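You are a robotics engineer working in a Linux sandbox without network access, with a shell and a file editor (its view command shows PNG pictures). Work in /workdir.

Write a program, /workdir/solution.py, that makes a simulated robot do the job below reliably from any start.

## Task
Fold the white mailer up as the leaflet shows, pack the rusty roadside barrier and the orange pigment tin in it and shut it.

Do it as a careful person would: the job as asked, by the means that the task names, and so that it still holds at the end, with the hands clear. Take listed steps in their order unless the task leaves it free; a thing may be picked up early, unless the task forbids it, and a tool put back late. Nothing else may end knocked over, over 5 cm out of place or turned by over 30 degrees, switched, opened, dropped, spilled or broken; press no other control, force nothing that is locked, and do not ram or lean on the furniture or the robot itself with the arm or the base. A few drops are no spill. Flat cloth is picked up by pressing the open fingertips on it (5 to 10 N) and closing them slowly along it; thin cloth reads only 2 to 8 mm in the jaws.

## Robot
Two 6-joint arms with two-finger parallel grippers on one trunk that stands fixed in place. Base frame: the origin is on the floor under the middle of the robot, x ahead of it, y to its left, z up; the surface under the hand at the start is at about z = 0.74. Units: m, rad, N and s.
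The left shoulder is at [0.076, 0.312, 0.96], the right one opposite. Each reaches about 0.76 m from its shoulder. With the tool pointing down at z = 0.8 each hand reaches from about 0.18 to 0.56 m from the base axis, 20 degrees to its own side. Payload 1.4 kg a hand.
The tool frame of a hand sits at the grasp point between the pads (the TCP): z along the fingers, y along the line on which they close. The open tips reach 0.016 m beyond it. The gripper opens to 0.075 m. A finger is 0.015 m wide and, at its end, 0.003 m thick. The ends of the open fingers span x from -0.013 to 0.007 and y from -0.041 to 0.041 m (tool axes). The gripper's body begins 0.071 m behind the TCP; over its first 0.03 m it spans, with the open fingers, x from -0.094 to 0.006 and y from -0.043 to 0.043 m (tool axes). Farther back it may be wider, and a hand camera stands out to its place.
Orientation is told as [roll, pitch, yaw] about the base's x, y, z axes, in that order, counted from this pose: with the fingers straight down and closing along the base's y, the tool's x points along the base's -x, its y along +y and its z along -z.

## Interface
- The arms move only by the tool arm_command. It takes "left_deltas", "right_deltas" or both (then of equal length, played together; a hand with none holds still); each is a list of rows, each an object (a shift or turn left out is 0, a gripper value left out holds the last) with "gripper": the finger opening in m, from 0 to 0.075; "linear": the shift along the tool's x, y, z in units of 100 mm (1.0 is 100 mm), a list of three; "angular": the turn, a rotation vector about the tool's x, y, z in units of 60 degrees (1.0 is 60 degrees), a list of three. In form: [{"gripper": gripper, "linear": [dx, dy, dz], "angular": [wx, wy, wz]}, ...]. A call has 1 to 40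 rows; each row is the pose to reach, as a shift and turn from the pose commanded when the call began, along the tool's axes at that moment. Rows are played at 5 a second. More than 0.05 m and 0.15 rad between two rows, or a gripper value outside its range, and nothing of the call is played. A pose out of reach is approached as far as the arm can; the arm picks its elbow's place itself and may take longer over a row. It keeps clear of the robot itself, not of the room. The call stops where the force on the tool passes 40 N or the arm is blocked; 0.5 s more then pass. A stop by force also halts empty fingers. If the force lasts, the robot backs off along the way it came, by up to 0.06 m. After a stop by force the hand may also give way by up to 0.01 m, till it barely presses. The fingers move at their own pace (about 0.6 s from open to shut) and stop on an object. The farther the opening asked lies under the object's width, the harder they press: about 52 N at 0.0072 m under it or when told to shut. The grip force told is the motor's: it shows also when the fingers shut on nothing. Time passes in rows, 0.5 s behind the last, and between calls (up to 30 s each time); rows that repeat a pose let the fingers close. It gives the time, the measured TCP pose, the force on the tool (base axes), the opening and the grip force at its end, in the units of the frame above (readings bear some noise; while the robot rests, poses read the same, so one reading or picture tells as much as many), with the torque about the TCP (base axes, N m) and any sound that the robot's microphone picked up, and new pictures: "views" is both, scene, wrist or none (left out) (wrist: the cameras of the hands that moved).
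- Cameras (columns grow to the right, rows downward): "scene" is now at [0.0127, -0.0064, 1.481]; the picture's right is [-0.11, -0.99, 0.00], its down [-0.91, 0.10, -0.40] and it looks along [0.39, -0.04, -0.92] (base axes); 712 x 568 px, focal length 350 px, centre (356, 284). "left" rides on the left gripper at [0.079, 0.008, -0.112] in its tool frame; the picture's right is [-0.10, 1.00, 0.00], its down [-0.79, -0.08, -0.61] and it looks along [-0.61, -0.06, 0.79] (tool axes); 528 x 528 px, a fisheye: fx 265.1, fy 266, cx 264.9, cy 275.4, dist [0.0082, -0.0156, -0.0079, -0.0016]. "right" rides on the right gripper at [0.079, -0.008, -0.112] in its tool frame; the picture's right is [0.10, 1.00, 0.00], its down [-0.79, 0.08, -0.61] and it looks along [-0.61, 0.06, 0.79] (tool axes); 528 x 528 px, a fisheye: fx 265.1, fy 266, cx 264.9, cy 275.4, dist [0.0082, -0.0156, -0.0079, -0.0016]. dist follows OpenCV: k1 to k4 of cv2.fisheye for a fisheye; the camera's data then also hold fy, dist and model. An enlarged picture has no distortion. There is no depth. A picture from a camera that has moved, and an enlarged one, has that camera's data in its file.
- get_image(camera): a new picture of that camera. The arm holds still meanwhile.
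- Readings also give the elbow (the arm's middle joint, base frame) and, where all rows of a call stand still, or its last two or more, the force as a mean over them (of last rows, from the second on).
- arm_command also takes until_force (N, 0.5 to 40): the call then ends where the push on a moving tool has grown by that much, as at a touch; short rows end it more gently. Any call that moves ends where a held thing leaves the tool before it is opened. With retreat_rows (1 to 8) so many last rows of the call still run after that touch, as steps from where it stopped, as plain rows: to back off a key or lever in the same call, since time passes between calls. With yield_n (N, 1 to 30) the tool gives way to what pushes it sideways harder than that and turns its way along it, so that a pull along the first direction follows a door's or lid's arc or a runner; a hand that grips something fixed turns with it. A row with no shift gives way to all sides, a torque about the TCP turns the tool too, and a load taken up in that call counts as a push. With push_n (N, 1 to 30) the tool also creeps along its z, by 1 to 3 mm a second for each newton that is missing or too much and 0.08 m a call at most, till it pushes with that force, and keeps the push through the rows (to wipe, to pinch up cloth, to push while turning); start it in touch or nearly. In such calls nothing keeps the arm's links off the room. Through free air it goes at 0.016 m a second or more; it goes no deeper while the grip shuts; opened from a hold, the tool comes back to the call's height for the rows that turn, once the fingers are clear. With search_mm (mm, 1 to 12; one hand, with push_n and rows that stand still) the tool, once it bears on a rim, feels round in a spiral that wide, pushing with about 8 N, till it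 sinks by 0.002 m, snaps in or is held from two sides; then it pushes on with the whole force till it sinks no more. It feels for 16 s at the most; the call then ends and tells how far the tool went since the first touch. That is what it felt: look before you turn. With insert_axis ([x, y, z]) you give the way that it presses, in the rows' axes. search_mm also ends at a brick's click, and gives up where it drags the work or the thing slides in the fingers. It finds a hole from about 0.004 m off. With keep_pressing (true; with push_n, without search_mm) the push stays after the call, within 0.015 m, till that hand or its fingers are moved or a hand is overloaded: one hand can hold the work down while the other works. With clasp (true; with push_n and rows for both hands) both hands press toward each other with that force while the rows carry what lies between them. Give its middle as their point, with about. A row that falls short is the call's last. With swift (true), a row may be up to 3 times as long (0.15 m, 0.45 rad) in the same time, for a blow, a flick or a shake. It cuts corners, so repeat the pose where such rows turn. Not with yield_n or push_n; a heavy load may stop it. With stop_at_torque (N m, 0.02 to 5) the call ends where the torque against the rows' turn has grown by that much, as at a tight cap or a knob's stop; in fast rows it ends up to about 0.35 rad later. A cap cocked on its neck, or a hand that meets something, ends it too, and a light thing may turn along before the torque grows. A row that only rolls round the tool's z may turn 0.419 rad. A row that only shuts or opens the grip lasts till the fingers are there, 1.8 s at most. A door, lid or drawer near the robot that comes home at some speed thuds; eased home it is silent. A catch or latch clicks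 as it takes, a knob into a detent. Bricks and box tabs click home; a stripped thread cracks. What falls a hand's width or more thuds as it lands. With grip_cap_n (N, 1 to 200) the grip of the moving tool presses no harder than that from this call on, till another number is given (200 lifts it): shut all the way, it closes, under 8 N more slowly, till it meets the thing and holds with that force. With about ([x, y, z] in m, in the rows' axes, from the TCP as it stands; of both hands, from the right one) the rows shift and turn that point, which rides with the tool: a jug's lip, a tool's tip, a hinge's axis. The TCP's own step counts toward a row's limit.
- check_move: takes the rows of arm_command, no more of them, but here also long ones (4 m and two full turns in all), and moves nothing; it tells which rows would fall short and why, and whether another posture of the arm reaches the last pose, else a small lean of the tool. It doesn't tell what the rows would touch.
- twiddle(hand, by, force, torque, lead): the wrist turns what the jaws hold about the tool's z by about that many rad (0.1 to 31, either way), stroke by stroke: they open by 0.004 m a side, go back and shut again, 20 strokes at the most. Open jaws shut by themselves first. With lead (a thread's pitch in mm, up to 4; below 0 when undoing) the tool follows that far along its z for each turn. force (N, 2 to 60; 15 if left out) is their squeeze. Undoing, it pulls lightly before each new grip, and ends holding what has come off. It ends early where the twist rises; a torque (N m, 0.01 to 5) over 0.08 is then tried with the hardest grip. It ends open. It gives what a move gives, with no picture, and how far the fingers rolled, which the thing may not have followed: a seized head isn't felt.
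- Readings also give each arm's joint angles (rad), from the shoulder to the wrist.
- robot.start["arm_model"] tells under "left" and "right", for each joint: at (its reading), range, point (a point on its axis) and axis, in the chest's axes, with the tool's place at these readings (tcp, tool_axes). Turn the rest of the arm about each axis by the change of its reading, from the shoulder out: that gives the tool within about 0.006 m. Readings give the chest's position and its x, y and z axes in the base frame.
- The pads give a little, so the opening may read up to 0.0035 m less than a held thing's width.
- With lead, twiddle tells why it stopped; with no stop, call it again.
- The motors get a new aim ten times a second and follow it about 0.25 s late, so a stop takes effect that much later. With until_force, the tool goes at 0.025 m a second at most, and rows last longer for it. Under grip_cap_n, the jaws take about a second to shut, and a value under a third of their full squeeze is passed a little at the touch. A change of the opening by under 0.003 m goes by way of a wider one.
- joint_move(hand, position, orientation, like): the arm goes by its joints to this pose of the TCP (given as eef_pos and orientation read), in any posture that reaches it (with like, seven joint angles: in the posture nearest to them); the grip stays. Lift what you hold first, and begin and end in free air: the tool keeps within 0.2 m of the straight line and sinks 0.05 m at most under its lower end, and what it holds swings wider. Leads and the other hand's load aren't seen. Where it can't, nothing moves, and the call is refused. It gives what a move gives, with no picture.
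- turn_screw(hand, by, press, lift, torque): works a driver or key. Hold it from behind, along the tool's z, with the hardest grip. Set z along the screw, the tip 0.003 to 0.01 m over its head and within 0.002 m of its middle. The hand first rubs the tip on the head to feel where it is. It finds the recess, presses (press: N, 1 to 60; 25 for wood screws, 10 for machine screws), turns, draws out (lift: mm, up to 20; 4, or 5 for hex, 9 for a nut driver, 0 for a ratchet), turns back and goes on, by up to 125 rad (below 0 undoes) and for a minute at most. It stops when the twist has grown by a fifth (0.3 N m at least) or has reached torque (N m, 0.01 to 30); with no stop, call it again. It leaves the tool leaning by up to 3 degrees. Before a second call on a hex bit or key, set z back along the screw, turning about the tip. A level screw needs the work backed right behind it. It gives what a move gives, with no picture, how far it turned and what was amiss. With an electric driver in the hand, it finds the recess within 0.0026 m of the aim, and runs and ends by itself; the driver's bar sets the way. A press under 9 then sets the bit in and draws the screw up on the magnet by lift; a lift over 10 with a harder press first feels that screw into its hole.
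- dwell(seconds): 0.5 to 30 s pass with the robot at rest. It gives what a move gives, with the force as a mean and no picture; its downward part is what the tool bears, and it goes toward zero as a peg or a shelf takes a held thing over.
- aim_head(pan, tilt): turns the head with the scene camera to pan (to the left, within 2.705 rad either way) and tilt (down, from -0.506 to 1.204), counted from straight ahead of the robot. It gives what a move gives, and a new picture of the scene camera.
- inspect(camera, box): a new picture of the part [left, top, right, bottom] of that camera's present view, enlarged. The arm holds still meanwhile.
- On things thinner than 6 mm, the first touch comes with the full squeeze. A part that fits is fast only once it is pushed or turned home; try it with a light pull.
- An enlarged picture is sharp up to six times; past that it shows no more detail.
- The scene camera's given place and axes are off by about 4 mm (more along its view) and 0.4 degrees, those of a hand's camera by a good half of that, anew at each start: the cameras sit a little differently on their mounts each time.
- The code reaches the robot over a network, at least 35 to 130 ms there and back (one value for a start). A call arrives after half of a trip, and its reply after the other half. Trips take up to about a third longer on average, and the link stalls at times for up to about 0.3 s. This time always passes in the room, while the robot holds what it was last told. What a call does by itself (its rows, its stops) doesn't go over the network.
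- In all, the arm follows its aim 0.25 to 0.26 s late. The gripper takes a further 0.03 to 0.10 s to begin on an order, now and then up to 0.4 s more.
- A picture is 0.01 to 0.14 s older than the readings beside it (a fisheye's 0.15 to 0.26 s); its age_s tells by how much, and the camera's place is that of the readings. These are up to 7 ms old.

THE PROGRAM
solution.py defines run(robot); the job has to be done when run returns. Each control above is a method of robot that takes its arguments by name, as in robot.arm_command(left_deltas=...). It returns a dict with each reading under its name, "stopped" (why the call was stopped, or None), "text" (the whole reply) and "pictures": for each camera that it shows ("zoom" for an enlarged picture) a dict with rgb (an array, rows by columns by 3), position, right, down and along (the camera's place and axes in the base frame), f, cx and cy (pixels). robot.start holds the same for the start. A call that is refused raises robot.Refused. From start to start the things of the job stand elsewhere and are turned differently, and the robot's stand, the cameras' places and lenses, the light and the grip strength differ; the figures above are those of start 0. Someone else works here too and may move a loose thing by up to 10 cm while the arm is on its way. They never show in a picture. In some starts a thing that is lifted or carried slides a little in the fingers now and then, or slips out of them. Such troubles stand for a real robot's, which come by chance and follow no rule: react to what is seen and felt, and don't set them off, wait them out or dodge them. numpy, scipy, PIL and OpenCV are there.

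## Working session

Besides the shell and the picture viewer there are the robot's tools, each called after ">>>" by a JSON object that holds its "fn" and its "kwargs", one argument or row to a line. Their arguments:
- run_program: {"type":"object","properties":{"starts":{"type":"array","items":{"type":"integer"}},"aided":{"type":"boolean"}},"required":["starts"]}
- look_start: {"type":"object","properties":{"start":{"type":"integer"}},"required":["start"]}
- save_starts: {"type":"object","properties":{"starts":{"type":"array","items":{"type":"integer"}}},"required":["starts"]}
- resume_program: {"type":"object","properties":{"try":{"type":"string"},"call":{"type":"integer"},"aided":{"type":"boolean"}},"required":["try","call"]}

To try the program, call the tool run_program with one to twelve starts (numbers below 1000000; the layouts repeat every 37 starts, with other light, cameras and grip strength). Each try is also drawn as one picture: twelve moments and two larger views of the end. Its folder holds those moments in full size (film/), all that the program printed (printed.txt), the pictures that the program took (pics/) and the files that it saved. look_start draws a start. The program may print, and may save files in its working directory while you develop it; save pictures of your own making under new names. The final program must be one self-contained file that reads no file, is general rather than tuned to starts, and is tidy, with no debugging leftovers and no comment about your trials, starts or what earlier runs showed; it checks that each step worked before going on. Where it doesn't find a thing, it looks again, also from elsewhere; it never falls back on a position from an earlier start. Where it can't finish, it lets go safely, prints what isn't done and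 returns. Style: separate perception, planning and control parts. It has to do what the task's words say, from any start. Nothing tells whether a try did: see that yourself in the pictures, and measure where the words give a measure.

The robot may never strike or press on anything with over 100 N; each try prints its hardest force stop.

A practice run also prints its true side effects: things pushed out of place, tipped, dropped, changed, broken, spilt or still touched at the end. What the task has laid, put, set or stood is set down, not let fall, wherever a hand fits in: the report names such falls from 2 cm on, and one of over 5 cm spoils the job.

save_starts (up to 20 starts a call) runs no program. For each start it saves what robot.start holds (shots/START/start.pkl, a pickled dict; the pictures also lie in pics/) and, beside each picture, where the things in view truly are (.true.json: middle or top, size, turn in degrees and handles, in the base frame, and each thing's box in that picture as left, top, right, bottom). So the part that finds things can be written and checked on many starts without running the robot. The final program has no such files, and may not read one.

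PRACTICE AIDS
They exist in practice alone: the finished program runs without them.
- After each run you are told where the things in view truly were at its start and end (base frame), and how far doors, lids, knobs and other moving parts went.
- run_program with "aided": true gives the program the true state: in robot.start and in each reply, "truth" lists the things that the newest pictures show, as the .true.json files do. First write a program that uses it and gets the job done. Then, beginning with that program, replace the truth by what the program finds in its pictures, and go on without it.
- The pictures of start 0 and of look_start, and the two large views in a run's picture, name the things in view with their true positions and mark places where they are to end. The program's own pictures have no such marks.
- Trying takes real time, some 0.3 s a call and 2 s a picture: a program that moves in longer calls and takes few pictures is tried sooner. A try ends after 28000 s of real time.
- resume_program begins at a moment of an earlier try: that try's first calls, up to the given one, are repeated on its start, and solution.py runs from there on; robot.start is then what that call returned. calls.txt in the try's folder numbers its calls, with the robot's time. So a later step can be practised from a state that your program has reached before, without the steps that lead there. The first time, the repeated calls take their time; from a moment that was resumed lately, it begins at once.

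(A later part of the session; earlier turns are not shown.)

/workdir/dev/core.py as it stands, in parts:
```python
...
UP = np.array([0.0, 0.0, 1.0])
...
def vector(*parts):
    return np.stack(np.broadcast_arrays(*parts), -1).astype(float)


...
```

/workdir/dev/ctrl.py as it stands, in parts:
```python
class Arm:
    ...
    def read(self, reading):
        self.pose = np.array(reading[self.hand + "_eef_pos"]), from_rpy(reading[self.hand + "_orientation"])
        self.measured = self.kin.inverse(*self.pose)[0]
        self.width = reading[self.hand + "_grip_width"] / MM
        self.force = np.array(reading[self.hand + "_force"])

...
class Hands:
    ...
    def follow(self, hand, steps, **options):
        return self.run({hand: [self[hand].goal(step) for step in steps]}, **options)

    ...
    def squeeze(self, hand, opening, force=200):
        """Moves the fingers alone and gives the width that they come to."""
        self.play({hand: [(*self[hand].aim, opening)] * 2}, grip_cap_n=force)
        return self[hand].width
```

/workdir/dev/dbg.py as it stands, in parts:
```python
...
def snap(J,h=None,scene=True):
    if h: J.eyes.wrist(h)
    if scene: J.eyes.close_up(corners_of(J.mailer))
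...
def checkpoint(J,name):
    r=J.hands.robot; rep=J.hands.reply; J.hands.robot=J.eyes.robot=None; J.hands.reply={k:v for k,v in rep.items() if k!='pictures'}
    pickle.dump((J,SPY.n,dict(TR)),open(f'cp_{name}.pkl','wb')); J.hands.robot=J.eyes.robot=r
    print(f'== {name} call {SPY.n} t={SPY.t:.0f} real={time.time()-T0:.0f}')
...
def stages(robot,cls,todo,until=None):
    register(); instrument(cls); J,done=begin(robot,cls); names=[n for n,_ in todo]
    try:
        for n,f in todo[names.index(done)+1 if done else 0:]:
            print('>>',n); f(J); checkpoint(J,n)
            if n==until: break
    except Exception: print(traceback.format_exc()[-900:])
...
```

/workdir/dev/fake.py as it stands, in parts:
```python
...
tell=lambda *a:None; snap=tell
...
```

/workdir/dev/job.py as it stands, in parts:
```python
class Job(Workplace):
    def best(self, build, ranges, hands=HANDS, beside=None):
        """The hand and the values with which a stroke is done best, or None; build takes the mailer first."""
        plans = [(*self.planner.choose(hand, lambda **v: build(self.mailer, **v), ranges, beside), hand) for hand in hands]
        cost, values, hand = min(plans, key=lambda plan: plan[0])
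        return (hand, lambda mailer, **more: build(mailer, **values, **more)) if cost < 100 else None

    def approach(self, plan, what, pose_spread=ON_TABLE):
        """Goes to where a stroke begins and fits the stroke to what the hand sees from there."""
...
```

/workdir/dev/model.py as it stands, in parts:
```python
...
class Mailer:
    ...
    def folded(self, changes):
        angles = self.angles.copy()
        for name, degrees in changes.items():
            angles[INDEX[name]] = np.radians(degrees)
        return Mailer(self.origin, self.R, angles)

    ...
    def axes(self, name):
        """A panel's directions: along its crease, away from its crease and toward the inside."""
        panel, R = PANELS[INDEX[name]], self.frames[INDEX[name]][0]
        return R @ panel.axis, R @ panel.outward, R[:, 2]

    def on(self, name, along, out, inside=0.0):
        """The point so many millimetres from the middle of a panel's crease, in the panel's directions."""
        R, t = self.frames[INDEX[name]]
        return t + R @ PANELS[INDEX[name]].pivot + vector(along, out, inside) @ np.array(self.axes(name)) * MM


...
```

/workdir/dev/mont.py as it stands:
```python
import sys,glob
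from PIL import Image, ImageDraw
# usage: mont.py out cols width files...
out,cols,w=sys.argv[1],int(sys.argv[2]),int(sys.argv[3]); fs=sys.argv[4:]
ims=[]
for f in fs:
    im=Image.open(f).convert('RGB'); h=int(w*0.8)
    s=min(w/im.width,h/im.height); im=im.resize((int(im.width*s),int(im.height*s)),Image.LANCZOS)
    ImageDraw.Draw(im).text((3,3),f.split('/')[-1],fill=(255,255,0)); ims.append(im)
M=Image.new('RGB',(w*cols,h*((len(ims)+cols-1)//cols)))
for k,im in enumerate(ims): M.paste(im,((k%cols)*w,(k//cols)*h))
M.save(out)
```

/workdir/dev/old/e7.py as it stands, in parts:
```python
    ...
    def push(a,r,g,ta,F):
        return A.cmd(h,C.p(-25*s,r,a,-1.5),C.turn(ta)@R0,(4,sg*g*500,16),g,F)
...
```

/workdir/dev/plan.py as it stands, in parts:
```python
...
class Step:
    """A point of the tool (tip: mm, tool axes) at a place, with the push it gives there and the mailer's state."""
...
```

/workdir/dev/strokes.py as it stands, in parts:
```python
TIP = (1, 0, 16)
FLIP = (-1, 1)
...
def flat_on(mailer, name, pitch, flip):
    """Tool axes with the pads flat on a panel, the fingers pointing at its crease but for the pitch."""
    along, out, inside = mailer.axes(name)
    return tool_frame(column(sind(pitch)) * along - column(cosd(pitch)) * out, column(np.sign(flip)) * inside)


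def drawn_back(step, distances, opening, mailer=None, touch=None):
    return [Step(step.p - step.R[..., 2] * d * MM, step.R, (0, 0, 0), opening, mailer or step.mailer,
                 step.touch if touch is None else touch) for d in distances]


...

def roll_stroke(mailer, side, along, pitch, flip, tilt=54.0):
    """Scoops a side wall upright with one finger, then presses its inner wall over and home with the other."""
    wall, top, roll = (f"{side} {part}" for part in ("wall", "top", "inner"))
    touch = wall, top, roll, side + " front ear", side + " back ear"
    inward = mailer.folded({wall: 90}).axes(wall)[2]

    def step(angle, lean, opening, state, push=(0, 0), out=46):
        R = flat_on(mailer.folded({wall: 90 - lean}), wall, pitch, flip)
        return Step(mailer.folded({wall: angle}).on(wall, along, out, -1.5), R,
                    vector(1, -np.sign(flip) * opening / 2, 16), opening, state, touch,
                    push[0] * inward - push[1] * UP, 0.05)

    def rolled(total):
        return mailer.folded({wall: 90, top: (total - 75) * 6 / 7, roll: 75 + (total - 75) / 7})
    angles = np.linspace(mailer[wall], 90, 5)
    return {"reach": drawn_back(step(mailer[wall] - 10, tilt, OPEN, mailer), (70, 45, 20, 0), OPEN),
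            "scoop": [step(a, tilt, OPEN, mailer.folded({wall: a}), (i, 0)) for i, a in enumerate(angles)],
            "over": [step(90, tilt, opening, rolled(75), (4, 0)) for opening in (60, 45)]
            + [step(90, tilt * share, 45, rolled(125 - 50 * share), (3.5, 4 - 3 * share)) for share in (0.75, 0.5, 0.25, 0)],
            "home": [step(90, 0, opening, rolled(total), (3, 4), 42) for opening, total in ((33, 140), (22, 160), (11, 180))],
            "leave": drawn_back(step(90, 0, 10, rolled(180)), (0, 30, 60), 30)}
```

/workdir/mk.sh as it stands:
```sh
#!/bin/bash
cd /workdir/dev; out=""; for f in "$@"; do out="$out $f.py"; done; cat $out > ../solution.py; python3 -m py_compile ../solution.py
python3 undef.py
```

```bash
cd /workdir; cat dev/dbg.py dev/eyes.py dev/fake.py dev/why.py dev/lib.py last.sh pm.sh mkd.sh
```

```text
np.set_printoptions(precision=3, suppress=True, linewidth=220)
import builtins, pickle, os, time, sys, traceback
from PIL import Image
_log=open('log.txt','w')
def print(*a,**k): builtins.print(*a,**k,file=_log,flush=True)
TR={}
def short(n): return n[13:].replace('outer wall','wall').replace('wall top','top').replace('inner wall','inner').replace('lid wing','wing').replace('tuck flap','flap').replace('front wall','front').replace('back wall','back')
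def ab(n): return n.replace('left ','L').replace('right ','R').replace('front ear','fe').replace('back ear','be').replace(' ','')
class Spy:
    def __init__(s,robot,n=0): s.r=robot; s.n=n; s.start=robot.start; s.Refused=robot.Refused; s.fresh={}; s.t=0; s.upd(robot.start)
    def upd(s,r):
        s.t=r.get('time',s.t)
        for t in r.get('truth',[]):
            k=short(t['name']) if 'now' in t else t['name']; TR[k]=t['now'] if 'now' in t else t; s.fresh[k]=s.n
    def __getattr__(s,name):
        f=getattr(s.r,name)
        def call(**k):
            r=f(**k); s.n+=1; s.upd(r)
            if r.get('stopped'): print(f'   !! call {s.n} stopped:',r['stopped'])
            if r.get('sound'): print(f'   ~~ call {s.n} sound:',r['sound'])
            return r
        return call
SPY=None
def truth_line(m=None):
    out=[f"{ab(k)}={TR[k]:.0f}{'' if SPY.fresh[k]==SPY.n else '?'}" for k in INDEX if k in TR and abs(TR[k])>1.5]
    t=TR.get('white mailer')
    if t: out.append(f"@{t['centre'][0]*1000:.0f},{t['centre'][1]*1000:.0f},{t['yaw']:.0f}"+(f" z{t['centre'][2]*1000-741:.0f} tilt{t['tilt']}" if t['tilt'] or t['centre'][2]>0.7425 else ''))
    return ' '.join(out)
def est_line(m): return ' '.join(f"{ab(k)}={m[k]:.0f}" for k in INDEX if abs(m[k])>1.5)+f" @{m.origin[0]*1000:.1f},{m.origin[1]*1000:.1f},{m.yaw:.1f}"
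def overlay(view,m):
    im=view.rgb.copy(); im[view.blocked]=im[view.blocked]*0.6+[0,0,60]
    panel,place,pix,nor=outline_in(view,m.frames)
    if len(pix):
      off,f=find_edges(view,pix,nor,3)
      for p,o,ff in zip(pix,off,f): cv2.circle(im,tuple(np.round(p*16).astype(int).tolist()),16,(0,200,0) if ff and abs(o)<1.5 else (255,0,0),-1,cv2.LINE_AA,4)
    return im
def tell(J,h,tag):
    a=J.hands[h]; m=J.mailer; R=a.kin.forward(a.angles())[1]
    loc=lambda p:np.round((p-m.origin)@m.R*1000).astype(int).tolist()
    e=(a.place()-a.kin.forward(a.target)[0]-a.shift)@m.R*1000
    print(f"  [{SPY.n}] {tag} {h[0].upper()} tip{loc(a.place(TIP))} err{np.round(e).astype(int).tolist()} w={a.width:.1f} F{np.round(a.force@m.R).astype(int).tolist()} |",truth_line())
def snap(J,h=None,scene=True):
    if h: J.eyes.wrist(h)
    if scene: J.eyes.close_up(corners_of(J.mailer))
def instrument(cls):
    look=cls.look
    def look2(s,hand=None,unsure=None,*a,**k):
        before=s.mailer; shots=[]; track=s.eyes.track
        def tr(m,views,*aa):
            pickle.dump((m,[{**v.__dict__,'bright':None} for v in views],aa,{k:TR[k] for k in TR if SPY.fresh[k]>=SPY.n-2}),open(f'look{SPY.n:03}.pkl','wb')); return track(m,views,*aa)
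        s.eyes.track=tr
        try: r=look(s,hand,unsure,*a,**k)
        finally: del s.eyes.track
        views,ag,ex=r; ims=[overlay(v,s.mailer) for v in views]; H=max(i.shape[0] for i in ims)
        Image.fromarray(np.hstack([np.pad(i,((0,H-i.shape[0]),(0,0),(0,0))) for i in ims])).save(f'ov{SPY.n:03}.jpg',quality=88)
        print(f"  [{SPY.n}] look {ag.sum():.0f}/{ex.sum():.0f}",'' if not hand else np.round(s.hands[hand].shift*1000,1),est_line(s.mailer),'|',truth_line())
        return r
    cls.look=look2
    choose=Planner.choose
    def choose2(s,hand,build,ranges,*a,**k):
        c,v=choose(s,hand,build,ranges,*a,**k)
        if not getattr(s,'quiet',0): print(f"  plan {hand[0].upper()} {c:.1f}",' '.join(f'{k}={x:.0f}' for k,x in v.items()))
        return c,v
    Planner.choose=choose2
def checkpoint(J,name):
    r=J.hands.robot; rep=J.hands.reply; J.hands.robot=J.eyes.robot=None; J.hands.reply={k:v for k,v in rep.items() if k!='pictures'}
    pickle.dump((J,SPY.n,dict(TR)),open(f'cp_{name}.pkl','wb')); J.hands.robot=J.eyes.robot=r
    print(f'== {name} call {SPY.n} t={SPY.t:.0f} real={time.time()-T0:.0f}')
T0=time.time()
def begin(robot,cls):
    """new job, or the one of /workdir/resume.txt when resumed"""
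    global SPY
    if robot.start.get('time',0)>0.5:
        path=open('/workdir/resume.txt').read().strip(); J,n,tr=pickle.load(open(path,'rb'))
        SPY=Spy(robot,n); TR.update(tr); SPY.fresh={k:0 for k in TR}; J.hands.robot=J.eyes.robot=SPY; J.__class__=cls
        return J,path.split('cp_')[-1][:-4]
    SPY=Spy(robot); return cls(SPY),None
def stages(robot,cls,todo,until=None):
    register(); instrument(cls); J,done=begin(robot,cls); names=[n for n,_ in todo]
    try:
        for n,f in todo[names.index(done)+1 if done else 0:]:
            print('>>',n); f(J); checkpoint(J,n)
            if n==until: break
    except Exception: print(traceback.format_exc()[-900:])
def register():
    import types
    m=types.ModuleType('sol'); sys.modules['sol']=m; mine=Mailer.__module__
    for k,v in list(globals().items()):
        if isinstance(v,type) and v.__module__==mine: v.__module__='sol'; setattr(m,k,v)
def cal(J):
    s=J.calibrate(); print(len(s),'sights',[(h,np.degrees(J.eyes.errors[h][:6]).round(1),(J.eyes.errors[h][6:9]*1000).round(1)) for h in HANDS],J.eyes.head_error*1000)
    J.look()
def sur(J):
    J.survey(); print(np.round(J.table,3),est_line(J.mailer),{k:(b.centre.round(3).tolist(),round(np.degrees(b.yaw))) for k,b in J.room.blocks.items()})


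ON_TABLE = np.array([0.006, 0.006, 0.0, 0.0, 0.0, 0.04])
IN_AIR = np.array([0.006, 0.006, 0.006, 0.1, 0.1, 0.04])
CUT_AT_START = np.zeros(len(PANELS))


def camera_pose(kin, q, errors, seat):
    """Where a hand camera is at these read angles; errors are the joints' offsets and the mount's shift and turn."""
    p, R = kin.forward(q + errors[:6] + kin.sag(q))[:2]
    R_seat = R @ cv2.Rodrigues(errors[9:12])[0]
    return p + R @ errors[6:9] + R_seat @ seat[0], R_seat @ seat[1]


class Eyes:
    """Takes pictures and places their cameras by what is known of their errors."""

    def __init__(self, robot, hands):
        self.robot, self.hands = robot, hands
        self.seats, self.errors, self.head, self.head_error = {}, {}, None, np.zeros(6)
        for hand in HANDS:
            view, (p, R) = View(robot.start["pictures"][hand]), hands[hand].pose
            self.seats[hand], self.errors[hand] = ((view.position - p) @ R, R.T @ view.R), np.zeros(12)

    def mask_arms(self, view):
        mask = np.zeros(view.blocked.shape, np.uint8)
        for arm in self.hands.arms.values():
            balls = arm_balls(arm.kin, arm.angles(), arm.width)
            sight = balls - view.position
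            shown = (unit(sight) @ view.R[:, 2] > 0.15) & (np.linalg.norm(sight, axis=1) > RADII + 0.045)
            centres = view.project(balls)
            sizes = view.focal[0] * (RADII + 0.002) / np.maximum(sight @ view.R[:, 2], 0.02)
            if view.dist is not None:
                sizes = view.focal[0] * (RADII + 0.002) / np.linalg.norm(sight, axis=1)
            for centre, size in zip(centres[shown], sizes[shown]):
                cv2.circle(mask, np.round(centre).astype(int).tolist(), int(size), 1, -1)
        dark = cv2.blur(view.rgb.max(2), (5, 5)) < 0.28 * np.percentile(view.rgb.max(2), 90)
        view.blocked = cv2.dilate(mask | dark, np.ones((3, 3))) > 0
        return view

    def raw(self, hand):
        """A picture of a hand's camera as given, and the arm's read angles that go with it."""
        view = View(self.robot.get_image(camera=hand)["pictures"][hand])
        R = view.R @ self.seats[hand][1].T
        return view, self.hands[hand].kin.inverse(view.position - R @ self.seats[hand][0], R)[0]

    def placed(self, hand, view, q):
        arm = self.hands[hand]
        view.position, view.R = camera_pose(arm.kin, q - arm.kin.FLEX * arm.torque, self.errors[hand], self.seats[hand])
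        view.hub = view.position - view.R @ self.seats[hand][1].T @ self.seats[hand][0]
        view.spread = np.array([0.0015, 0.0015, 0.0015, 0.006, 0.006, 0.006])
        return self.mask_arms(view)

    def wrist(self, hand):
        return self.placed(hand, *self.raw(hand))

    def corrected(self, picture):
        view = View(picture)
        view.nudge(self.head_error)
        view.spread = np.array([0.0015, 0.0015, 0.0015, 0.0015, 0.0015, 0.002])
        return self.mask_arms(view)

    def scene(self, pan=None, tilt=None):
        reply = self.robot.get_image(camera="scene") if pan is None else self.robot.aim_head(pan=pan, tilt=tilt)
        self.head = self.corrected(reply["pictures"]["scene"])
        return self.head

    def close_up(self, points, margin=15):
        """The part of the scene camera's view round these points, enlarged."""
        pixels = self.head.project(points)
        size = np.array(self.head.rgb.shape[1::-1])
        half = min(((np.ptp(pixels, axis=0) + 2 * margin) / size).max(), 1.0) * size / 2
        centre = np.clip((pixels.min(0) + pixels.max(0)) / 2, half, size - half)
        box = np.round(np.r_[centre - half, centre + half]).astype(int).tolist()
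        return self.corrected(self.robot.inspect(camera="scene", box=box)["pictures"]["zoom"])

    def learn_mount(self, hand, view, q):
        arm = self.hands[hand]
        error = mount_error(view, *arm.kin.forward(q)[:2], arm.width * MM)
        if error is not None:
            self.errors[hand][6:9] = error
        return error

    def sight(self, hand, view, q, mailer):
        """Where a hand camera is in the mailer's axes, or None if it doesn't show the mailer well."""
        self.placed(hand, view, q).spread = np.array([0.01, 0.01, 0.01, 0.06, 0.06, 0.06])
        _, agreed, expected = fit_mailer(mailer, [view], np.zeros(6), CUT_AT_START, reaches=(36, 30, 20, 12, 8, 5, 3, 3))
        if agreed.sum() < max(90, 0.6 * expected.sum()):
            return None
        return hand, q, (view.position - mailer.origin) @ mailer.R, mailer.R.T @ view.R

    def calibrate(self, sights, mailer, mounts):
        """Finds the joints' offsets, the mounts' errors and the mailer's place that explain these sights."""
        spread = np.r_[[0.015] * 3, [0.08] * 3, 0.0006, 0.0006, 0.002, [0.005] * 3]
        prior = np.r_[np.concatenate([np.r_[np.zeros(6), mounts[hand], np.zeros(3)] for hand in HANDS]), 0, 0, 0]

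        def moved(x):
            return mailer.laid(*(mailer.origin[:2] + x[24:26]), mailer.yaw + np.degrees(x[26]))

        def misses(x):
            blank, rows = moved(x), [(x - prior) / np.r_[spread, spread, 0.01, 0.01, 0.04]]
            for hand, q, position, R in sights:
                seat, errors = self.seats[hand], x[12 * HANDS.index(hand):][:12]
                p_model, R_model = camera_pose(self.hands[hand].kin, q, errors, seat)
                to_tcp = -seat[1].T @ seat[0]
                rows.append((p_model + R_model @ to_tcp - blank.origin - blank.R @ (position + R @ to_tcp)) / 0.0012)
                rows.append(rotvec(R_model @ (blank.R @ R).T) / 0.006)
            return np.concatenate(rows)
        x = least_squares(misses, prior, loss="soft_l1", x_scale=0.01).x
        for i, hand in enumerate(HANDS):
            self.errors[hand] = x[12 * i:12 * i + 12]
            self.hands[hand].reoffset(self.errors[hand][:6])
        return moved(x)

    def calibrate_head(self, mailer):
        view = self.close_up(corners_of(mailer))
        position, R = view.position, view.R
        view.spread = np.array([0.004, 0.004, 0.006, 0.007, 0.007, 0.007])
        _, agreed, expected = fit_mailer(mailer, [view], np.zeros(6), CUT_AT_START)
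        if agreed.sum() > 0.5 * expected.sum():
            turn = view.R @ R.T @ cv2.Rodrigues(self.head_error[3:])[0]
            self.head_error = np.r_[self.head_error[:3] + view.position - position, rotvec(turn)]

    def track(self, mailer, views, unsure, pose_spread=ON_TABLE):
        """The mailer as these views show it, and the share of its edges that agree.

        unsure gives for some creases the angles between which they are searched.
        """
        loose = CARRIED_BY[:, [INDEX[name] for name in unsure]].any(1)
        angle_spread = np.where(mailer.angles != 0, 0.06, 0.01)
        cameras = [(v.position, v.R, v.hub) for v in views]
        mailer = fit_mailer(mailer, views, pose_spread, angle_spread / 2, ~loose)[0]
        for name, (low, high) in unsure.items():
            tried = np.arange(low, high + 1, 1.5)
            scores = [agreement(mailer.folded({name: a}), views, CARRIED_BY[:, INDEX[name]])
                      - abs(a - mailer[name]) / 15 for a in tried]
            mailer = mailer.folded({name: tried[np.argmax(scores)]})
            angle_spread[INDEX[name]] = 0.06
        for view, camera in zip(views, cameras):
            view.position, view.R, view.hub = camera
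        return fit_mailer(mailer, views, pose_spread, angle_spread, reaches=(10, 8, 5, 3, 3))
"""dry run: fake.py checkpoint  (perfect arms, looks change nothing)"""
import sys,os,time; os.chdir('/tmp'); cp=sys.argv[1]
src=open('/workdir/solution.py').read().replace("open('/workdir/resume.txt').read().strip()",repr(cp)).replace("_log=open('log.txt','w')","_log=sys.stdout").replace("import builtins, pickle","import sys, builtins, pickle")
exec(src); exec(open('/workdir/dev/why.py').read())
def play(s,rows,**o):
    SPY.n+=1
    for h,poses in rows.items():
        a=s[h]; *a.aim,a.opening=poses[-1]; a.adrift=False; a.width=max(a.opening,3) if a.opening!=40 else 68
        a.measured=a.target-a.offsets-a.kin.sag(a.target)+a.kin.FLEX*a.torque; a.pose=a.kin.forward(a.measured)[:2]; SPY.t+=0.2*len(poses)+0.6
    return True
Hands.play=play
def instrument(cls):
    cls.look=lambda s,*a,**k:None
    ch=Planner.choose
    def choose2(s,hand,build,ranges,*a,**k):
        t=time.time(); c,v=ch(s,hand,build,ranges,*a,**k)
        if not getattr(s,'quiet',0):
            print(f"  plan {hand[0].upper()} {c:.1f}",' '.join(f'{k}={x:.0f}' for k,x in v.items()),f'{time.time()-t:.1f}s')
            if c>float(os.environ.get('WHY',1e9)): print(why(s,hand,build(**v),*a[:1]))
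        return c,v
    Planner.choose=choose2
tell=lambda *a:None; snap=tell
class R: start={'time':1}; Refused=Exception
run(R)
def why(pl,hand,stroke,others=None):
    """per step: tightest joint, tightest gap"""
    kin=pl.kin[hand]; out=[]
    for part,steps in stroke.items():
        row=[]
        for s in steps:
            q,mg=kin.inverse(s.p,s.R); d=np.minimum(q-kin.LOW,kin.HIGH-q); j=d.argmin()
            b=arm_balls(kin,q,s.opening); g=pl.room.gaps(b,s.mailer,s.touch,others); i=g.argmin()
            t=''
            if mg<0.15: t+=f"J{j+1}={np.degrees(q[j]):.0f}" if d[j]<=mg+1e-9 else f"far{mg:.2f}"
            if g[i]<0.7:
                who='finger' if FINGERS[i] else 'link' if i>=len(HAND) else 'cam' if HAND[i,0]>0.01 else 'body'
                cg=card_gaps(s.mailer,b[i:i+1])[:,0]; cg[[INDEX[n] for n in s.touch if n in INDEX]]+=FINGERS[i]
                c={PANELS[cg.argmin()].name:cg.min(),'table':b[i,2]-TABLE+(FINGERS[i] and 'table' in s.touch),'trunk':min(k.gaps(b[i]) for k in TRUNK),**{k:v.gaps(b[i]) for k,v in pl.room.blocks.items()}}
                k=min(c,key=c.get); k=k if (c[k]-RADII[i])/SLACK[i]<g[i]+0.05 else 'arm'
                t+=f" {who}/{k}:{g[i]:.1f}"
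            row.append(t or '.')
        out.append(part+': '+', '.join(row))
    return '\n'.join(out)
import json,sys,os,glob,pickle
from PIL import Image
for _f in os.environ.get('PARTS','core model vision').split(): exec(open(f'/workdir/dev/{_f}.py').read())
np.set_printoptions(precision=4, suppress=True, linewidth=200)
def loadpic(path):
    path=path[:-4] if path.endswith('.png') else path
    d=json.load(open(path+'.json')); d['rgb']=np.array(Image.open(path+'.png').convert('RGB')); return d
def overlay(view,m,scale=2,all=True):
    im=cv2.resize(view.rgb,None,fx=scale,fy=scale,interpolation=cv2.INTER_CUBIC).copy()
    panel,place,pix,nor=outline_in(view,m.frames)
    if len(pix):
      off,f=find_edges(view,pix,nor,3)
      for p,o,ff in zip(pix,off,f):
        c=(0,255,0) if ff and abs(o)<1.3 else (255,0,0)
        cv2.circle(im,tuple(np.round(((p+0.5)*scale-0.5)*16).astype(int).tolist()),16,c,-1,cv2.LINE_AA,4)
    return im
def save(ims,path='/workdir/pics/m.png',cols=3):
    h=max(i.shape[0] for i in ims); w=max(i.shape[1] for i in ims); cols=min(cols,len(ims))
    out=np.zeros((h*((len(ims)+cols-1)//cols),w*cols,3),np.uint8)
    for k,i in enumerate(ims): out[k//cols*h:k//cols*h+i.shape[0],k%cols*w:k%cols*w+i.shape[1]]=i
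    Image.fromarray(out).save(path)
def truth(s,cam='scene'):
    return {x['name']:x for x in json.load(open(f'/workdir/shots/{s}/pics/000_{cam}.true.json'))['things']}
def start(s): return pickle.load(open(f'/workdir/shots/{s}/start.pkl','rb'))
def recs(d):
    out=[]; f=open(d+'/rec.pkl','rb')
    try:
        while True: out.append(pickle.load(f))
    except EOFError: return out
def lastrun(): return sorted(glob.glob('/workdir/runs/*'))[-1]
#!/bin/bash
# last.sh [width] [tail]
cd /workdir; n=$(ls runs | tail -1 | cut -c1-3); for d in runs/${n}_*; do echo "### $d"; cat $d/log.txt $d/printed.txt | cut -c1-${1:-240} | tail -n ${2:-200}; done
#!/bin/bash
cd /workdir; rm -f pics/m.png; d=$(ls -d runs/* | tail -1); python3 dev/mont.py pics/m.png ${1:-4} ${2:-400} $(ls $d/pics/*.png | grep -v /000_ | grep -E "${3:-png}")
./mk.sh core model vision survey plan strokes ctrl eyes work job dbg "$@"
```

```bash
cd /workdir; cat dev/vision.py; cat runs/026_start2/log.txt | cut -c1-260
```

```text
class View:
    """One picture with its camera."""

    def __init__(self, picture):
        self.rgb = np.asarray(picture["rgb"])
        self.position = np.array(picture["position"], float)
        u, _, vt = np.linalg.svd(np.column_stack([picture[k] for k in ("right", "down", "along")]))
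        self.R = u @ vt
        self.focal = np.array([picture["f"], picture.get("fy", picture["f"])])
        self.centre = np.array([picture["cx"], picture["cy"]])
        self.dist = picture["dist"] if picture.get("model") == "fisheye" else None
        self.bright = np.log(cv2.GaussianBlur(self.rgb[..., 2].astype(np.float32), (0, 0), 0.7) + 12)
        self.blocked = np.zeros(self.rgb.shape[:2], bool)
        self.spread = np.r_[[0.004] * 3, [0.007] * 3]
        self.hub = self.position.copy()

    def bend(self, angle):
        return angle * (1 + sum(k * angle ** (2 * i + 2) for i, k in enumerate(self.dist)))

    def project(self, points):
        c = (points - self.position) @ self.R
        if self.dist is None:
            return self.centre + self.focal * c[..., :2] / np.maximum(c[..., 2:], 1e-4)
        r = np.maximum(np.linalg.norm(c[..., :2], axis=-1, keepdims=True), 1e-9)
        return self.centre + self.focal * c[..., :2] / r * self.bend(np.minimum(np.arctan2(r, c[..., 2:]), 1.45))

    def rays(self, pixels):
        d = (np.asarray(pixels, float) - self.centre) / self.focal
        if self.dist is not None:
            r = np.maximum(np.linalg.norm(d, axis=-1, keepdims=True), 1e-9)
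            table = np.linspace(0, 1.3, 200)
            d = d / r * np.tan(np.interp(r, self.bend(table), table))
        return np.concatenate([d, np.ones_like(d[..., :1])], -1) @ self.R.T

    def on_plane(self, pixels, z):
        d = self.rays(pixels)
        return self.position + d * (z - self.position[2]) / d[..., 2:]

    def sample(self, image, pixels):
        pixels = pixels.astype(np.float32)
        return cv2.remap(image, pixels[..., 0], pixels[..., 1], cv2.INTER_LINEAR, borderMode=cv2.BORDER_REPLICATE)

    def sees(self, pixels):
        i = np.round(pixels).astype(int)
        ok = ((i >= 2) & (i < np.array(self.rgb.shape[1::-1]) - 2)).all(-1)
        ok[ok] = ~self.blocked[i[ok][:, 1], i[ok][:, 0]]
        return ok

    def nudge(self, step):
        turn = cv2.Rodrigues(step[3:])[0]
        self.position = self.hub + step[:3] + turn @ (self.position - self.hub)
        self.hub = self.hub + step[:3]
        self.R = turn @ self.R


def edge_samples(spacing=0.004):
    """Points along all cut edges: their panel, place, direction and the way out of the card."""
    rows = []
    for i, p in enumerate(PANELS):
        for cut in p.cuts:
            for a, b in zip(cut[:-1], cut[1:]):
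                length = np.linalg.norm(b - a)
                count = int(round(length / spacing))
                if length < 0.005:
                    continue
                along = (b - a) / length
                out = np.array([along[1], -along[0]])
                if p.holds(((a + b) / 2 + out * 0.0015)[None])[0]:
                    out = -out
                rows += [(i, *(a + (b - a) * (k + 0.5) / count), 0, *along, 0, *out, 0) for k in range(count)]
    rows = np.array(rows)
    return rows[:, 0].astype(int), rows[:, 1:4], rows[:, 4:7], rows[:, 7:10]


EDGES = edge_samples()


def card_along(frames, eye, points, skip):
    """Whether a panel lies in front of each point, and whether one lies behind it."""
    before, behind = np.zeros((2, len(points)), bool)
    distance = np.linalg.norm(points - eye, axis=1)
    for i, (p, (R, t)) in enumerate(zip(PANELS, frames)):
        e, d = (eye - t) @ R, (points - eye) @ R / distance[:, None]
        slope = np.where(np.abs(d[:, 2]) < 1e-6, 1e-6, d[:, 2])
        for face in (-CARD / 2, CARD / 2):
            reach = (face - e[2]) / slope
            hit = (reach > 0) & (skip != i) & p.holds(e[:2] + d[:, :2] * np.clip(reach, 0, 3)[:, None])
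            before |= hit & (reach < distance - 0.001)
            behind |= hit & (reach >= distance - 0.001)
    return before, behind


def outline_in(view, frames, counted=None):
    """The rims of the white faces that this view shows against something darker."""
    panel, place, along, out = EDGES if counted is None else (v[counted[EDGES[0]]] for v in EDGES)
    R, t = (np.array(v)[panel] for v in zip(*frames))
    place, along, out = (np.einsum("nij,nj->ni", R, v) for v in (place, along, out))
    place = place + t
    sight = view.position - place
    sight /= np.linalg.norm(sight, axis=1, keepdims=True)
    facing = np.sum(R[:, :, 2] * sight, 1)
    place = place + R[:, :, 2] * np.sign(facing)[:, None] * CARD / 2
    pixel = view.project(place)
    tangent = view.project(place + along * 0.001) - pixel
    normal = tangent[:, ::-1] * [1, -1] / np.maximum(np.linalg.norm(tangent, axis=1, keepdims=True), 1e-9)
    face_width = np.sum((view.project(place + out * 0.001) - pixel) * normal, 1)
    normal *= np.sign(face_width)[:, None]
    cut_width = np.sum((view.project(place - R[:, :, 2] * np.sign(facing)[:, None] * CARD) - pixel) * normal, 1)
    before, behind = card_along(frames, view.position, place + out * 0.002, panel)
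    hidden = card_along(frames, view.position, place - out * 0.002, panel)[0]
    ok = view.sees(pixel) & ~before & ~hidden & (~behind | (cut_width > 1.0)) & (np.abs(facing) > 0.1)
    ok &= (sight @ view.R[:, 2] < -0.3) & (np.linalg.norm(tangent, axis=1) > 0.15)
    return panel[ok], place[ok], pixel[ok], normal[ok]


def find_edges(view, pixel, normal, reach):
    """How far along each normal the picture steps from white to darker, and whether it does."""
    steps = np.arange(-reach - 2, reach + 2.1, 1.0)
    line = pixel[:, None] + normal[:, None] * steps[:, None]
    profile = view.sample(view.bright, line)
    drop = np.exp(profile[:, :-2]) - np.exp(profile[:, 2:])
    drop /= np.exp(profile).max(1, keepdims=True)
    drop[~view.sees(line[:, 1:-1] + 2 * normal[:, None]) | ~view.sees(line[:, 1:-1] - 2 * normal[:, None])] = 0
    peak = (drop[:, 1:-1] >= drop[:, :-2]) & (drop[:, 1:-1] >= drop[:, 2:])
    score = np.where(peak, np.minimum(drop[:, 1:-1], 0.22), 0) * np.exp(-0.5 * (steps[2:-2] / reach) ** 2)
    best = score.argmax(1) + 1
    a, b, c = (drop[np.arange(len(best)), best + k] for k in (-1, 0, 1))
    offset = steps[best + 1] + np.clip(0.5 * (a - c) / np.minimum(a - 2 * b + c, -1e-6), -0.5, 0.5)
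    return offset, b > 0.08


def agreement(mailer, views, counted):
    """By how many points the edges found where the counted panels should show outweigh those missed."""
    total = 0.0
    for view in views:
        panel, _, pixel, normal = outline_in(view, mailer.frames, counted)
        if len(panel):
            offset, found = find_edges(view, pixel, normal, 4)
            total += np.sum(found * np.exp(-0.5 * (offset / 2.5) ** 2) - 0.3)
    return total


def fit_mailer(mailer, views, pose_spread, angle_spread, counted=None, reaches=(30, 20, 12, 8, 5, 3, 3)):
    """Moves the mailer, its creases and the cameras, each within its spread, till the outlines agree.

    Gives the mailer, and for each panel how many points of its edges agree and how many should show.
    """
    count = 6 + len(PANELS)
    spread = np.concatenate([pose_spread, angle_spread] + [v.spread for v in views]) + 1e-7
    moved = np.zeros(len(spread))
    for reach in reaches:
        hinges = np.array([R @ p.pivot + t for p, (R, t) in zip(PANELS, mailer.frames)])
        axes = np.array([R @ p.axis for p, (R, t) in zip(PANELS, mailer.frames)])
        rows, offsets, owners, expected = [], [], [], np.zeros(len(PANELS))
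        for k, view in enumerate(views):
            panel, place, pixel, normal = outline_in(view, mailer.frames, counted)
            if not len(panel):
                continue
            expected += np.bincount(panel, minlength=len(PANELS))
            offset, found = find_edges(view, pixel, normal, reach)
            panel, place, pixel, normal, offset = (v[found] for v in (panel, place, pixel, normal, offset))
            pull = np.stack([np.sum((view.project(place + d * 1e-4) - pixel) * normal, 1) for d in np.eye(3)], 1) * 1e4
            J = np.zeros((len(panel), len(spread)))
            J[:, :6] = np.hstack([pull, np.cross(place - mailer.origin, pull)])
            J[:, 6:count] = np.sum(np.cross(axes, place[:, None] - hinges) * pull[:, None], 2) * CARRIED_BY[panel]
            J[:, count + 6 * k:count + 6 * k + 6] = -np.hstack([pull, np.cross(place - view.hub, pull)])
            rows.append(J * spread)
            offsets.append(offset)
            owners.append(panel)
        if not rows:
            return mailer, expected, expected
        J, offset, panel = np.vstack(rows), np.concatenate(offsets), np.concatenate(owners)
        step = np.zeros(len(spread))
        noise = 1.0 + reach / 3
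        for scale in reach * np.array([1.0, 0.5, 0.3, 0.2, 0.2]):
            weight = 1 / (1 + ((offset - J @ step) / scale) ** 2) / noise ** 2
            step = np.linalg.solve(J.T @ (J * weight[:, None]) + np.eye(len(spread)), J.T @ (weight * offset) - moved)
        moved += step
        miss = np.abs(offset - J @ step)
        step = step * spread
        mailer = Mailer(mailer.origin + step[:3], cv2.Rodrigues(step[3:6])[0] @ mailer.R, mailer.angles + step[6:count])
        for k, view in enumerate(views):
            view.nudge(step[count + 6 * k:count + 6 * k + 6])
    return mailer, np.bincount(panel[miss < 1.5], minlength=len(PANELS)), expected


def find_fingertip(view, guess):
    """The pixel of a dark fingertip's end before a bright ground."""
    fine = 6
    grid = np.stack(np.meshgrid(np.arange(-20, 20, 1 / fine), np.arange(-16, 24, 1 / fine)), -1)
    patch = view.sample(view.rgb[..., 0].astype(np.float32), guess + grid)
    level = (np.percentile(patch, 3) + np.median(patch[:10 * fine])) / 2
    labels = cv2.connectedComponents((patch < level).astype(np.uint8))[1]
    if not labels[-1].any():
        return None
    rows, columns = np.nonzero(labels == np.bincount(labels[-1][labels[-1] > 0]).argmax())
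    end = rows < rows.min() + 4 * fine
    if rows.min() == 0 or not 10 < end.sum() / fine ** 2 < 36:
        return None
    return guess + [columns[end].mean() / fine - 20, rows.min() / fine - 16]


def mount_error(view, p, R, opening):
    """How far a hand camera sits from its given place, in tool axes, by where it sees the fingertips."""
    tips = p + np.array([[0.0056, s * (opening / 2 + 0.00185), 0.016] for s in (-1, 1)]) @ R.T
    guess = view.project(tips)
    seen = [find_fingertip(view, g) for g in guess]
    if any(s is None for s in seen):
        return None
    shift = np.zeros(3)
    for _ in range(3):
        now = view.project(tips - R @ shift)
        J = np.stack([(view.project(tips - R @ (shift + d * 1e-4)) - now).ravel() for d in np.eye(3)], 1) * 1e4
        miss = (np.array(seen) - now).ravel()
        shift += np.linalg.lstsq(J, miss, rcond=None)[0]
    return shift - [0, 0, 0.0025] if np.abs(miss).max() < 1.2 and np.linalg.norm(shift) < 0.015 else None
>> roll
  plan L 0.0 along=-0 pitch=0 flip=-0
  [209] look 284/322 [-0.  -0.  -0.1] front=66 Lfe=82 Lwall=29 Linner=72 @390.1,137.2,-74.1 | front=67 Lfe=82 Lwall=32 Linner=70 @386,139,-74
  [211] scoop L tip[-91, -3, 70] err[-13, -3, -7] w=75.1 F[-5, -7, 3] | front=67 Lfe=82 Lwall=62 Ltop=-8 Linner=74 @387,135,-73
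  [212] o=60 L tip[-99, -5, 56] err[-16, -5, -15] w=65.3 F[-10, 2, 0] | front=67 Lfe=82 Lwall=43 Ltop=-9 Linner=99 @389,130,-71
  [213] o=45 L tip[-100, -5, 54] err[-13, -5, -11] w=65.1 F[-7, -5, 3] | front=67 Lfe=82 Lwall=41 Ltop=-8 Linner=99 @389,130,-71
  [215] o=45 L tip[-91, -5, 55] err[-7, -5, -6] w=65.1 F[-6, 0, 0] | front=67 Lfe=82 Lwall=52 Ltop=-7 Linner=99 @389,130,-71
  [216] o=45 L tip[-82, -5, 54] err[-2, -4, -4] w=65.1 F[-4, -3, 1] | front=67 Lfe=82 Lwall=62 Ltop=-5 Linner=98 @389,130,-71
  [217] o=45 L tip[-74, -5, 51] err[4, -4, -2] w=65.1 F[-4, -4, 2] | front=67 Lfe=82 Lwall=71 Ltop=-2 Linner=98 @389,130,-71
  [218] o=45 L tip[-69, -5, 46] err[7, -4, -2] w=65.1 F[-2, 1, 2] | front=66 Lfe=84 Lwall=79 Ltop=2 Linner=99 @389,130,-71
  [220] o=33 L tip[-73, -3, 45] err[9, -3, 1] w=64.8 F[2, 2, 5] | front=66 Lfe=83 Lwall=77 Ltop=2 Linner=101 @389,130,-72
  [221] o=22 L tip[-74, -2, 45] err[14, -2, 1] w=64.8 F[2, 4, 1] | front=66 Lfe=83 Lwall=76 Ltop=2 Linner=101 @389,130,-72
  [223] o=11 L tip[-76, -2, 45] err[17, -2, 1] w=64.8 F[4, 2, 3] | front=66 Lfe=82 Lwall=74 Ltop=2 Linner=101 @389,130,-72
  [224] squeezed L tip[-76, -2, 45] err[17, -2, 1] w=64.8 F[2, 0, 3] | front=66 Lfe=82 Lwall=74 Ltop=2 Linner=101 @389,130,-72
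== sq call 226 t=428 real=205
  [227] left L tip[-80, 1, 96] err[14, 1, -11] w=64.8 F[5, 4, -9] | front=67 Lfe=75 Lwall=60 Ltop=2 Linner=104 Rwall=2 Rtop=10 @390,134,-72 z32 tilt12
== roll call 229 t=431 real=214
```

```bash
cd /workdir
python3 - <<'E'
s=open('dev/strokes.py').read()
i=s.index('def roll_stroke')
s=s[:i]+'''def roll_stroke(mailer, side, along, pitch, flip, tilt=45.0, out=40.0):
    """Pushes a side wall up and its inner wall over with one fingertip, while the other comes to back the wall."""
    wall, top, roll = (f"{side} {part}" for part in ("wall", "top", "inner"))
    touch = wall, top, roll, side + " front ear", side + " back ear"
    inward = mailer.folded({wall: 90}).axes(wall)[2]

    def step(raised, rolled, lean, opening, push=(0, 0)):
        over = max(rolled - 140, 0) * 2.25
        state = mailer.folded({wall: raised, top: over, roll: rolled - over})
        R = flat_on(mailer.folded({wall: 90 - lean}), wall, pitch, flip)
        return Step(state.on(roll, along, out, -1.5), R, vector(1, np.sign(flip) * opening / 2, 16), opening, state,
                    touch, push[0] * inward - push[1] * UP, 0.05)
    low, rest = mailer[wall], mailer[roll]
    return {"reach": drawn_back(step(low, rest, tilt, 68), (60, 35, 12, 0), 68),
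            "over": [step(0.6 * low + 32, rest + 4, tilt, 68, (2, 0)), step(80, rest + 10, tilt, 62, (3, 0.5)),
                     step(90, 92, 0.75 * tilt, 51, (4, 1.5)), step(90, 110, 0.35 * tilt, 42, (4, 3)),
                     step(90, 128, 0, 35, (4, 3.5))],
            "home": [step(90, total, 0, opening, (4, 4)) for total, opening in ((145, 27), (162, 19), (180, 10))],
            "leave": drawn_back(step(90, 180, 0, 10), (0, 35, 70), 30)}
'''
open('dev/strokes.py','w').write(s)
E
cat > dev/e13.py <<'E'
def roll(J):
    p=J.best(lambda m,**v:roll_stroke(m,'left',**v),dict(along=(-30,30,0,30),pitch=(-35,35,0,20),flip=FLIP),['left'])
    h,b=J.approach(p,'roll'); s=b(J.mailer); H=J.hands; H.follow(h,s['reach']); tell(J,h,'reach')
    for k,st in enumerate(s['over']+s['home']):
        H.follow(h,[st],grip_cap_n=25); tell(J,h,f"o={st.opening:.0f}")
        if k in (1,3,5,7): snap(J)
    w=H.squeeze(h,0); tell(J,h,'squeezed'); snap(J,h); checkpoint(J,'sq'); H.squeeze(h,min(w+22,75)); tell(J,h,'open')
    for st in s['leave']: st.opening=min(w+22,75)
    H.follow(h,s['leave']); tell(J,h,'left'); snap(J,h)
def run(robot):
    stages(robot,Job,[('side',0),('roll',roll)])
E
./mkd.sh e13; cat resume.txt; WHY=3 python3 dev/fake.py $(cat resume.txt)
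```

```text
/workdir/runs/025_start2/cp_side.pkl
>> roll
  plan L 0.0 along=-0 pitch=0 flip=-0 0.5s
== sq call 218 t=17 real=1
== roll call 220 t=21 real=1
```

>>> {"fn": "resume_program", "kwargs": {
  "try": "025_start2",
  "call": 207,
  "aided": true
}}

```text
start 2: the program ran to its end; ended at 437 s after 22 calls; force stops 0; side effects: order box is still touched; picture: runs/027_start2/film.png
truly, at the start (base frame, m): white mailer middle [0.426, 0.18, 0.741], turned -42.0 degrees; rusty roadside barrier middle [0.4, -0.359, 0.752], turned 166.0 degrees; white mailer inside top [0.429, 0.183, 0.743], turned -42.0 degrees; orange pigment tin middle [0.401, -0.219, 0.749], turned 87.0 degrees; white mailer right front ear middle [0.454, 0.03, 0.741], turned to -0.0 degrees (shut 90.0, open 0.0); white mailer left inner wall middle [0.277, 0.317, 0.741], turned to 0.0 degrees (shut 90.0, open 0.0); white mailer left wall top middle [0.303, 0.293, 0.741], turned to 0.0 degrees (shut 90.0, open 0.0); white mailer left back ear middle [0.398, 0.331, 0.741], turned to 0.0 degrees (shut 90.0, open 0.0); white mailer left outer wall middle [0.329, 0.269, 0.741], turned to 0.0 degrees (shut 90.0, open 0.0); mailer leaflet middle [0.687, -0.216, 0.873], turned -95.0 degrees; white mailer front wall middle [0.363, 0.111, 0.741], turned to 0.0 degrees (shut 90.0, open 0.0); white mailer left lid wing middle [0.47, 0.394, 0.741], turned to 0.0 degrees (shut 90.0, open 0.0); white mailer right inner wall middle [0.576, 0.044, 0.741], turned to 0.0 degrees (shut 90.0, open 0.0); white mailer right wall top middle [0.549, 0.068, 0.741], turned to 0.0 degrees (shut 90.0, open 0.0); white mailer right outer wall middle [0.523, 0.092, 0.741], turned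 to 0.0 degrees (shut 90.0, open 0.0); white mailer left front ear middle [0.273, 0.194, 0.741], turned to -0.0 degrees (shut 90.0, open 0.0)
truly, at the end (base frame, m): white mailer middle [0.386, 0.138, 0.741], turned -73.0 degrees; white mailer inside top [0.39, 0.139, 0.743], turned -73.0 degrees; orange pigment tin middle [0.401, -0.219, 0.749], turned 87.0 degrees; white mailer left inner wall middle [0.352, 0.253, 0.823], turned to 76.3 degrees (shut 90.0, open 0.0); white mailer right outer wall middle [0.424, 0.012, 0.742], turned to 0.2 degrees (shut 90.0, open 0.0); white mailer left wall top middle [0.346, 0.271, 0.797], turned to 1.3 degrees (shut 90.0, open 0.0); white mailer right back ear middle [0.51, 0.047, 0.742], turned to 1.2 degrees (shut 90.0, open 0.0); white mailer right wall top middle [0.434, -0.022, 0.742], turned to -0.0 degrees (shut 90.0, open 0.0); white mailer left outer wall middle [0.352, 0.251, 0.768], turned to 53.3 degrees (shut 90.0, open 0.0); white mailer left front ear middle [0.31, 0.219, 0.781], turned to 79.7 degrees (shut 90.0, open 0.0); white mailer right front ear middle [0.351, -0.001, 0.77], turned to -0.0 degrees (shut 90.0, open 0.0); white mailer back wall middle [0.476, 0.165, 0.742], turned to 0.4 degrees (shut 90.0, open 0.0); white mailer right inner wall middle [0.445, -0.056, 0.742], turned to -0.0 degrees (shut 90.0, open 0.0); white mailer front wall middle [0.315, 0.116, 0.771], turned to 66.3 degrees (shut 90.0, open 0.0); white mailer left back ear middle [0.44, 0.282, 0.742], turned to 0.5 degrees (shut 90.0, open 0.0); white mailer right lid wing middle [0.598, 0.085, 0.742], turned to 1.2 degrees (shut 90.0, open 0.0)
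truly, parts that move: white mailer right front ear turns from 90 (shut) to 0 (open) degrees: -0 at the start, -0 to -0 on the way, -0 at the end; white mailer left inner wall turns from 90 (shut) to 0 (open) degrees: 0 at the start, 0 to 109.9 on the way, 76.3 at the end; white mailer left wall top turns from 90 (shut) to 0 (open) degrees: 0 at the start, 0 to 5.9 on the way, 1.3 at the end; white mailer left back ear turns from 90 (shut) to 0 (open) degrees: 0 at the start, 0 to 0.5 on the way, 0.5 at the end; white mailer left outer wall turns from 90 (shut) to 0 (open) degrees: 0 at the start, 0 to 95.9 on the way, 53.3 at the end; white mailer front wall turns from 90 (shut) to 0 (open) degrees: 0 at the start, 0 to 66.9 on the way, 66.3 at the end; white mailer left lid wing turns from 90 (shut) to 0 (open) degrees: 0 at the start, 0 to 0 on the way, 0 at the end; white mailer right inner wall turns from 90 (shut) to 0 (open) degrees: 0 at the start, 0 to 0 on the way, -0 at the end
```

```bash
cd /workdir; ./last.sh; ./pm.sh 3 520
```

```text
### runs/027_start2
>> roll
  plan L 0.0 along=-0 pitch=0 flip=-0
  [209] look 275/295 [ 0.  -0.   0.1] front=67 Lfe=82 Lwall=29 Linner=72 @389.5,136.9,-74.1 | front=67 Lfe=82 Lwall=31 Linner=70 @386,139,-74
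  [210] reach L tip[-179, -1, 51] err[0, -1, -1] w=68.0 F[0, 0, 1] | front=67 Lfe=82 Lwall=31 Linner=70 @386,139,-74
  [211] o=68 L tip[-145, 0, 68] err[2, 0, 2] w=68.0 F[-1, 2, 0] | front=67 Lfe=82 Lwall=43 Ltop=2 Linner=83 @386,139,-74
  [212] o=62 L tip[-95, 0, 65] err[0, 0, 1] w=61.8 F[-3, 2, -2] | front=67 Lfe=82 Lwall=68 Ltop=2 Linner=90 @386,139,-74
  [214] o=51 L tip[-77, 0, 60] err[2, 0, 1] w=51.3 F[-3, 0, -1] | front=66 Lfe=92 Lwall=91 Ltop=2 Linner=88 @386,139,-74
  [215] o=42 L tip[-74, 1, 56] err[6, 1, 1] w=42.4 F[-1, 0, 0] | front=66 Lfe=104 Lwall=96 Ltop=4 Linner=99 @386,139,-74
  [217] o=35 L tip[-75, 1, 60] err[7, 1, 10] w=36.7 F[-5, -6, 8] | front=66 Lfe=104 Lwall=96 Ltop=5 Linner=100 @386,139,-74
  [218] o=27 L tip[-75, 1, 59] err[10, 1, 18] w=35.9 F[-1, 2, 16] | front=66 Lfe=104 Lwall=96 Ltop=6 Linner=100 @386,139,-74
  [220] o=19 L tip[-76, 1, 59] err[11, 1, 26] w=35.1 F[-2, 2, 21] | front=66 Lfe=104 Lwall=96 Ltop=6 Linner=101 @386,139,-74
  [221] o=10 L tip[-78, 1, 59] err[16, 1, 32] w=33.5 F[-4, -3, 26] | front=66 Lfe=103 Lwall=95 Ltop=6 Linner=101 @386,139,-74
  [223] squeezed L tip[-84, 1, 59] err[10, 1, 32] w=30.0 F[-6, -2, 24] | front=66 Lfe=90 Lwall=91 Ltop=4 Linner=110 @387,139,-74
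== sq call 225 t=431 real=52
  [226] open L tip[-87, 1, 75] err[7, 1, 49] w=51.8 F[0, 0, 0] | front=66 Lfe=83 Lwall=72 Ltop=4 Linner=100 @386,138,-73
  [227] left L tip[-94, 1, 98] err[1, 1, 1] w=51.8 F[-1, -1, -2] | front=66 Lfe=80 Lwall=53 Linner=77 @386,138,-73
== roll call 229 t=437 real=64
```

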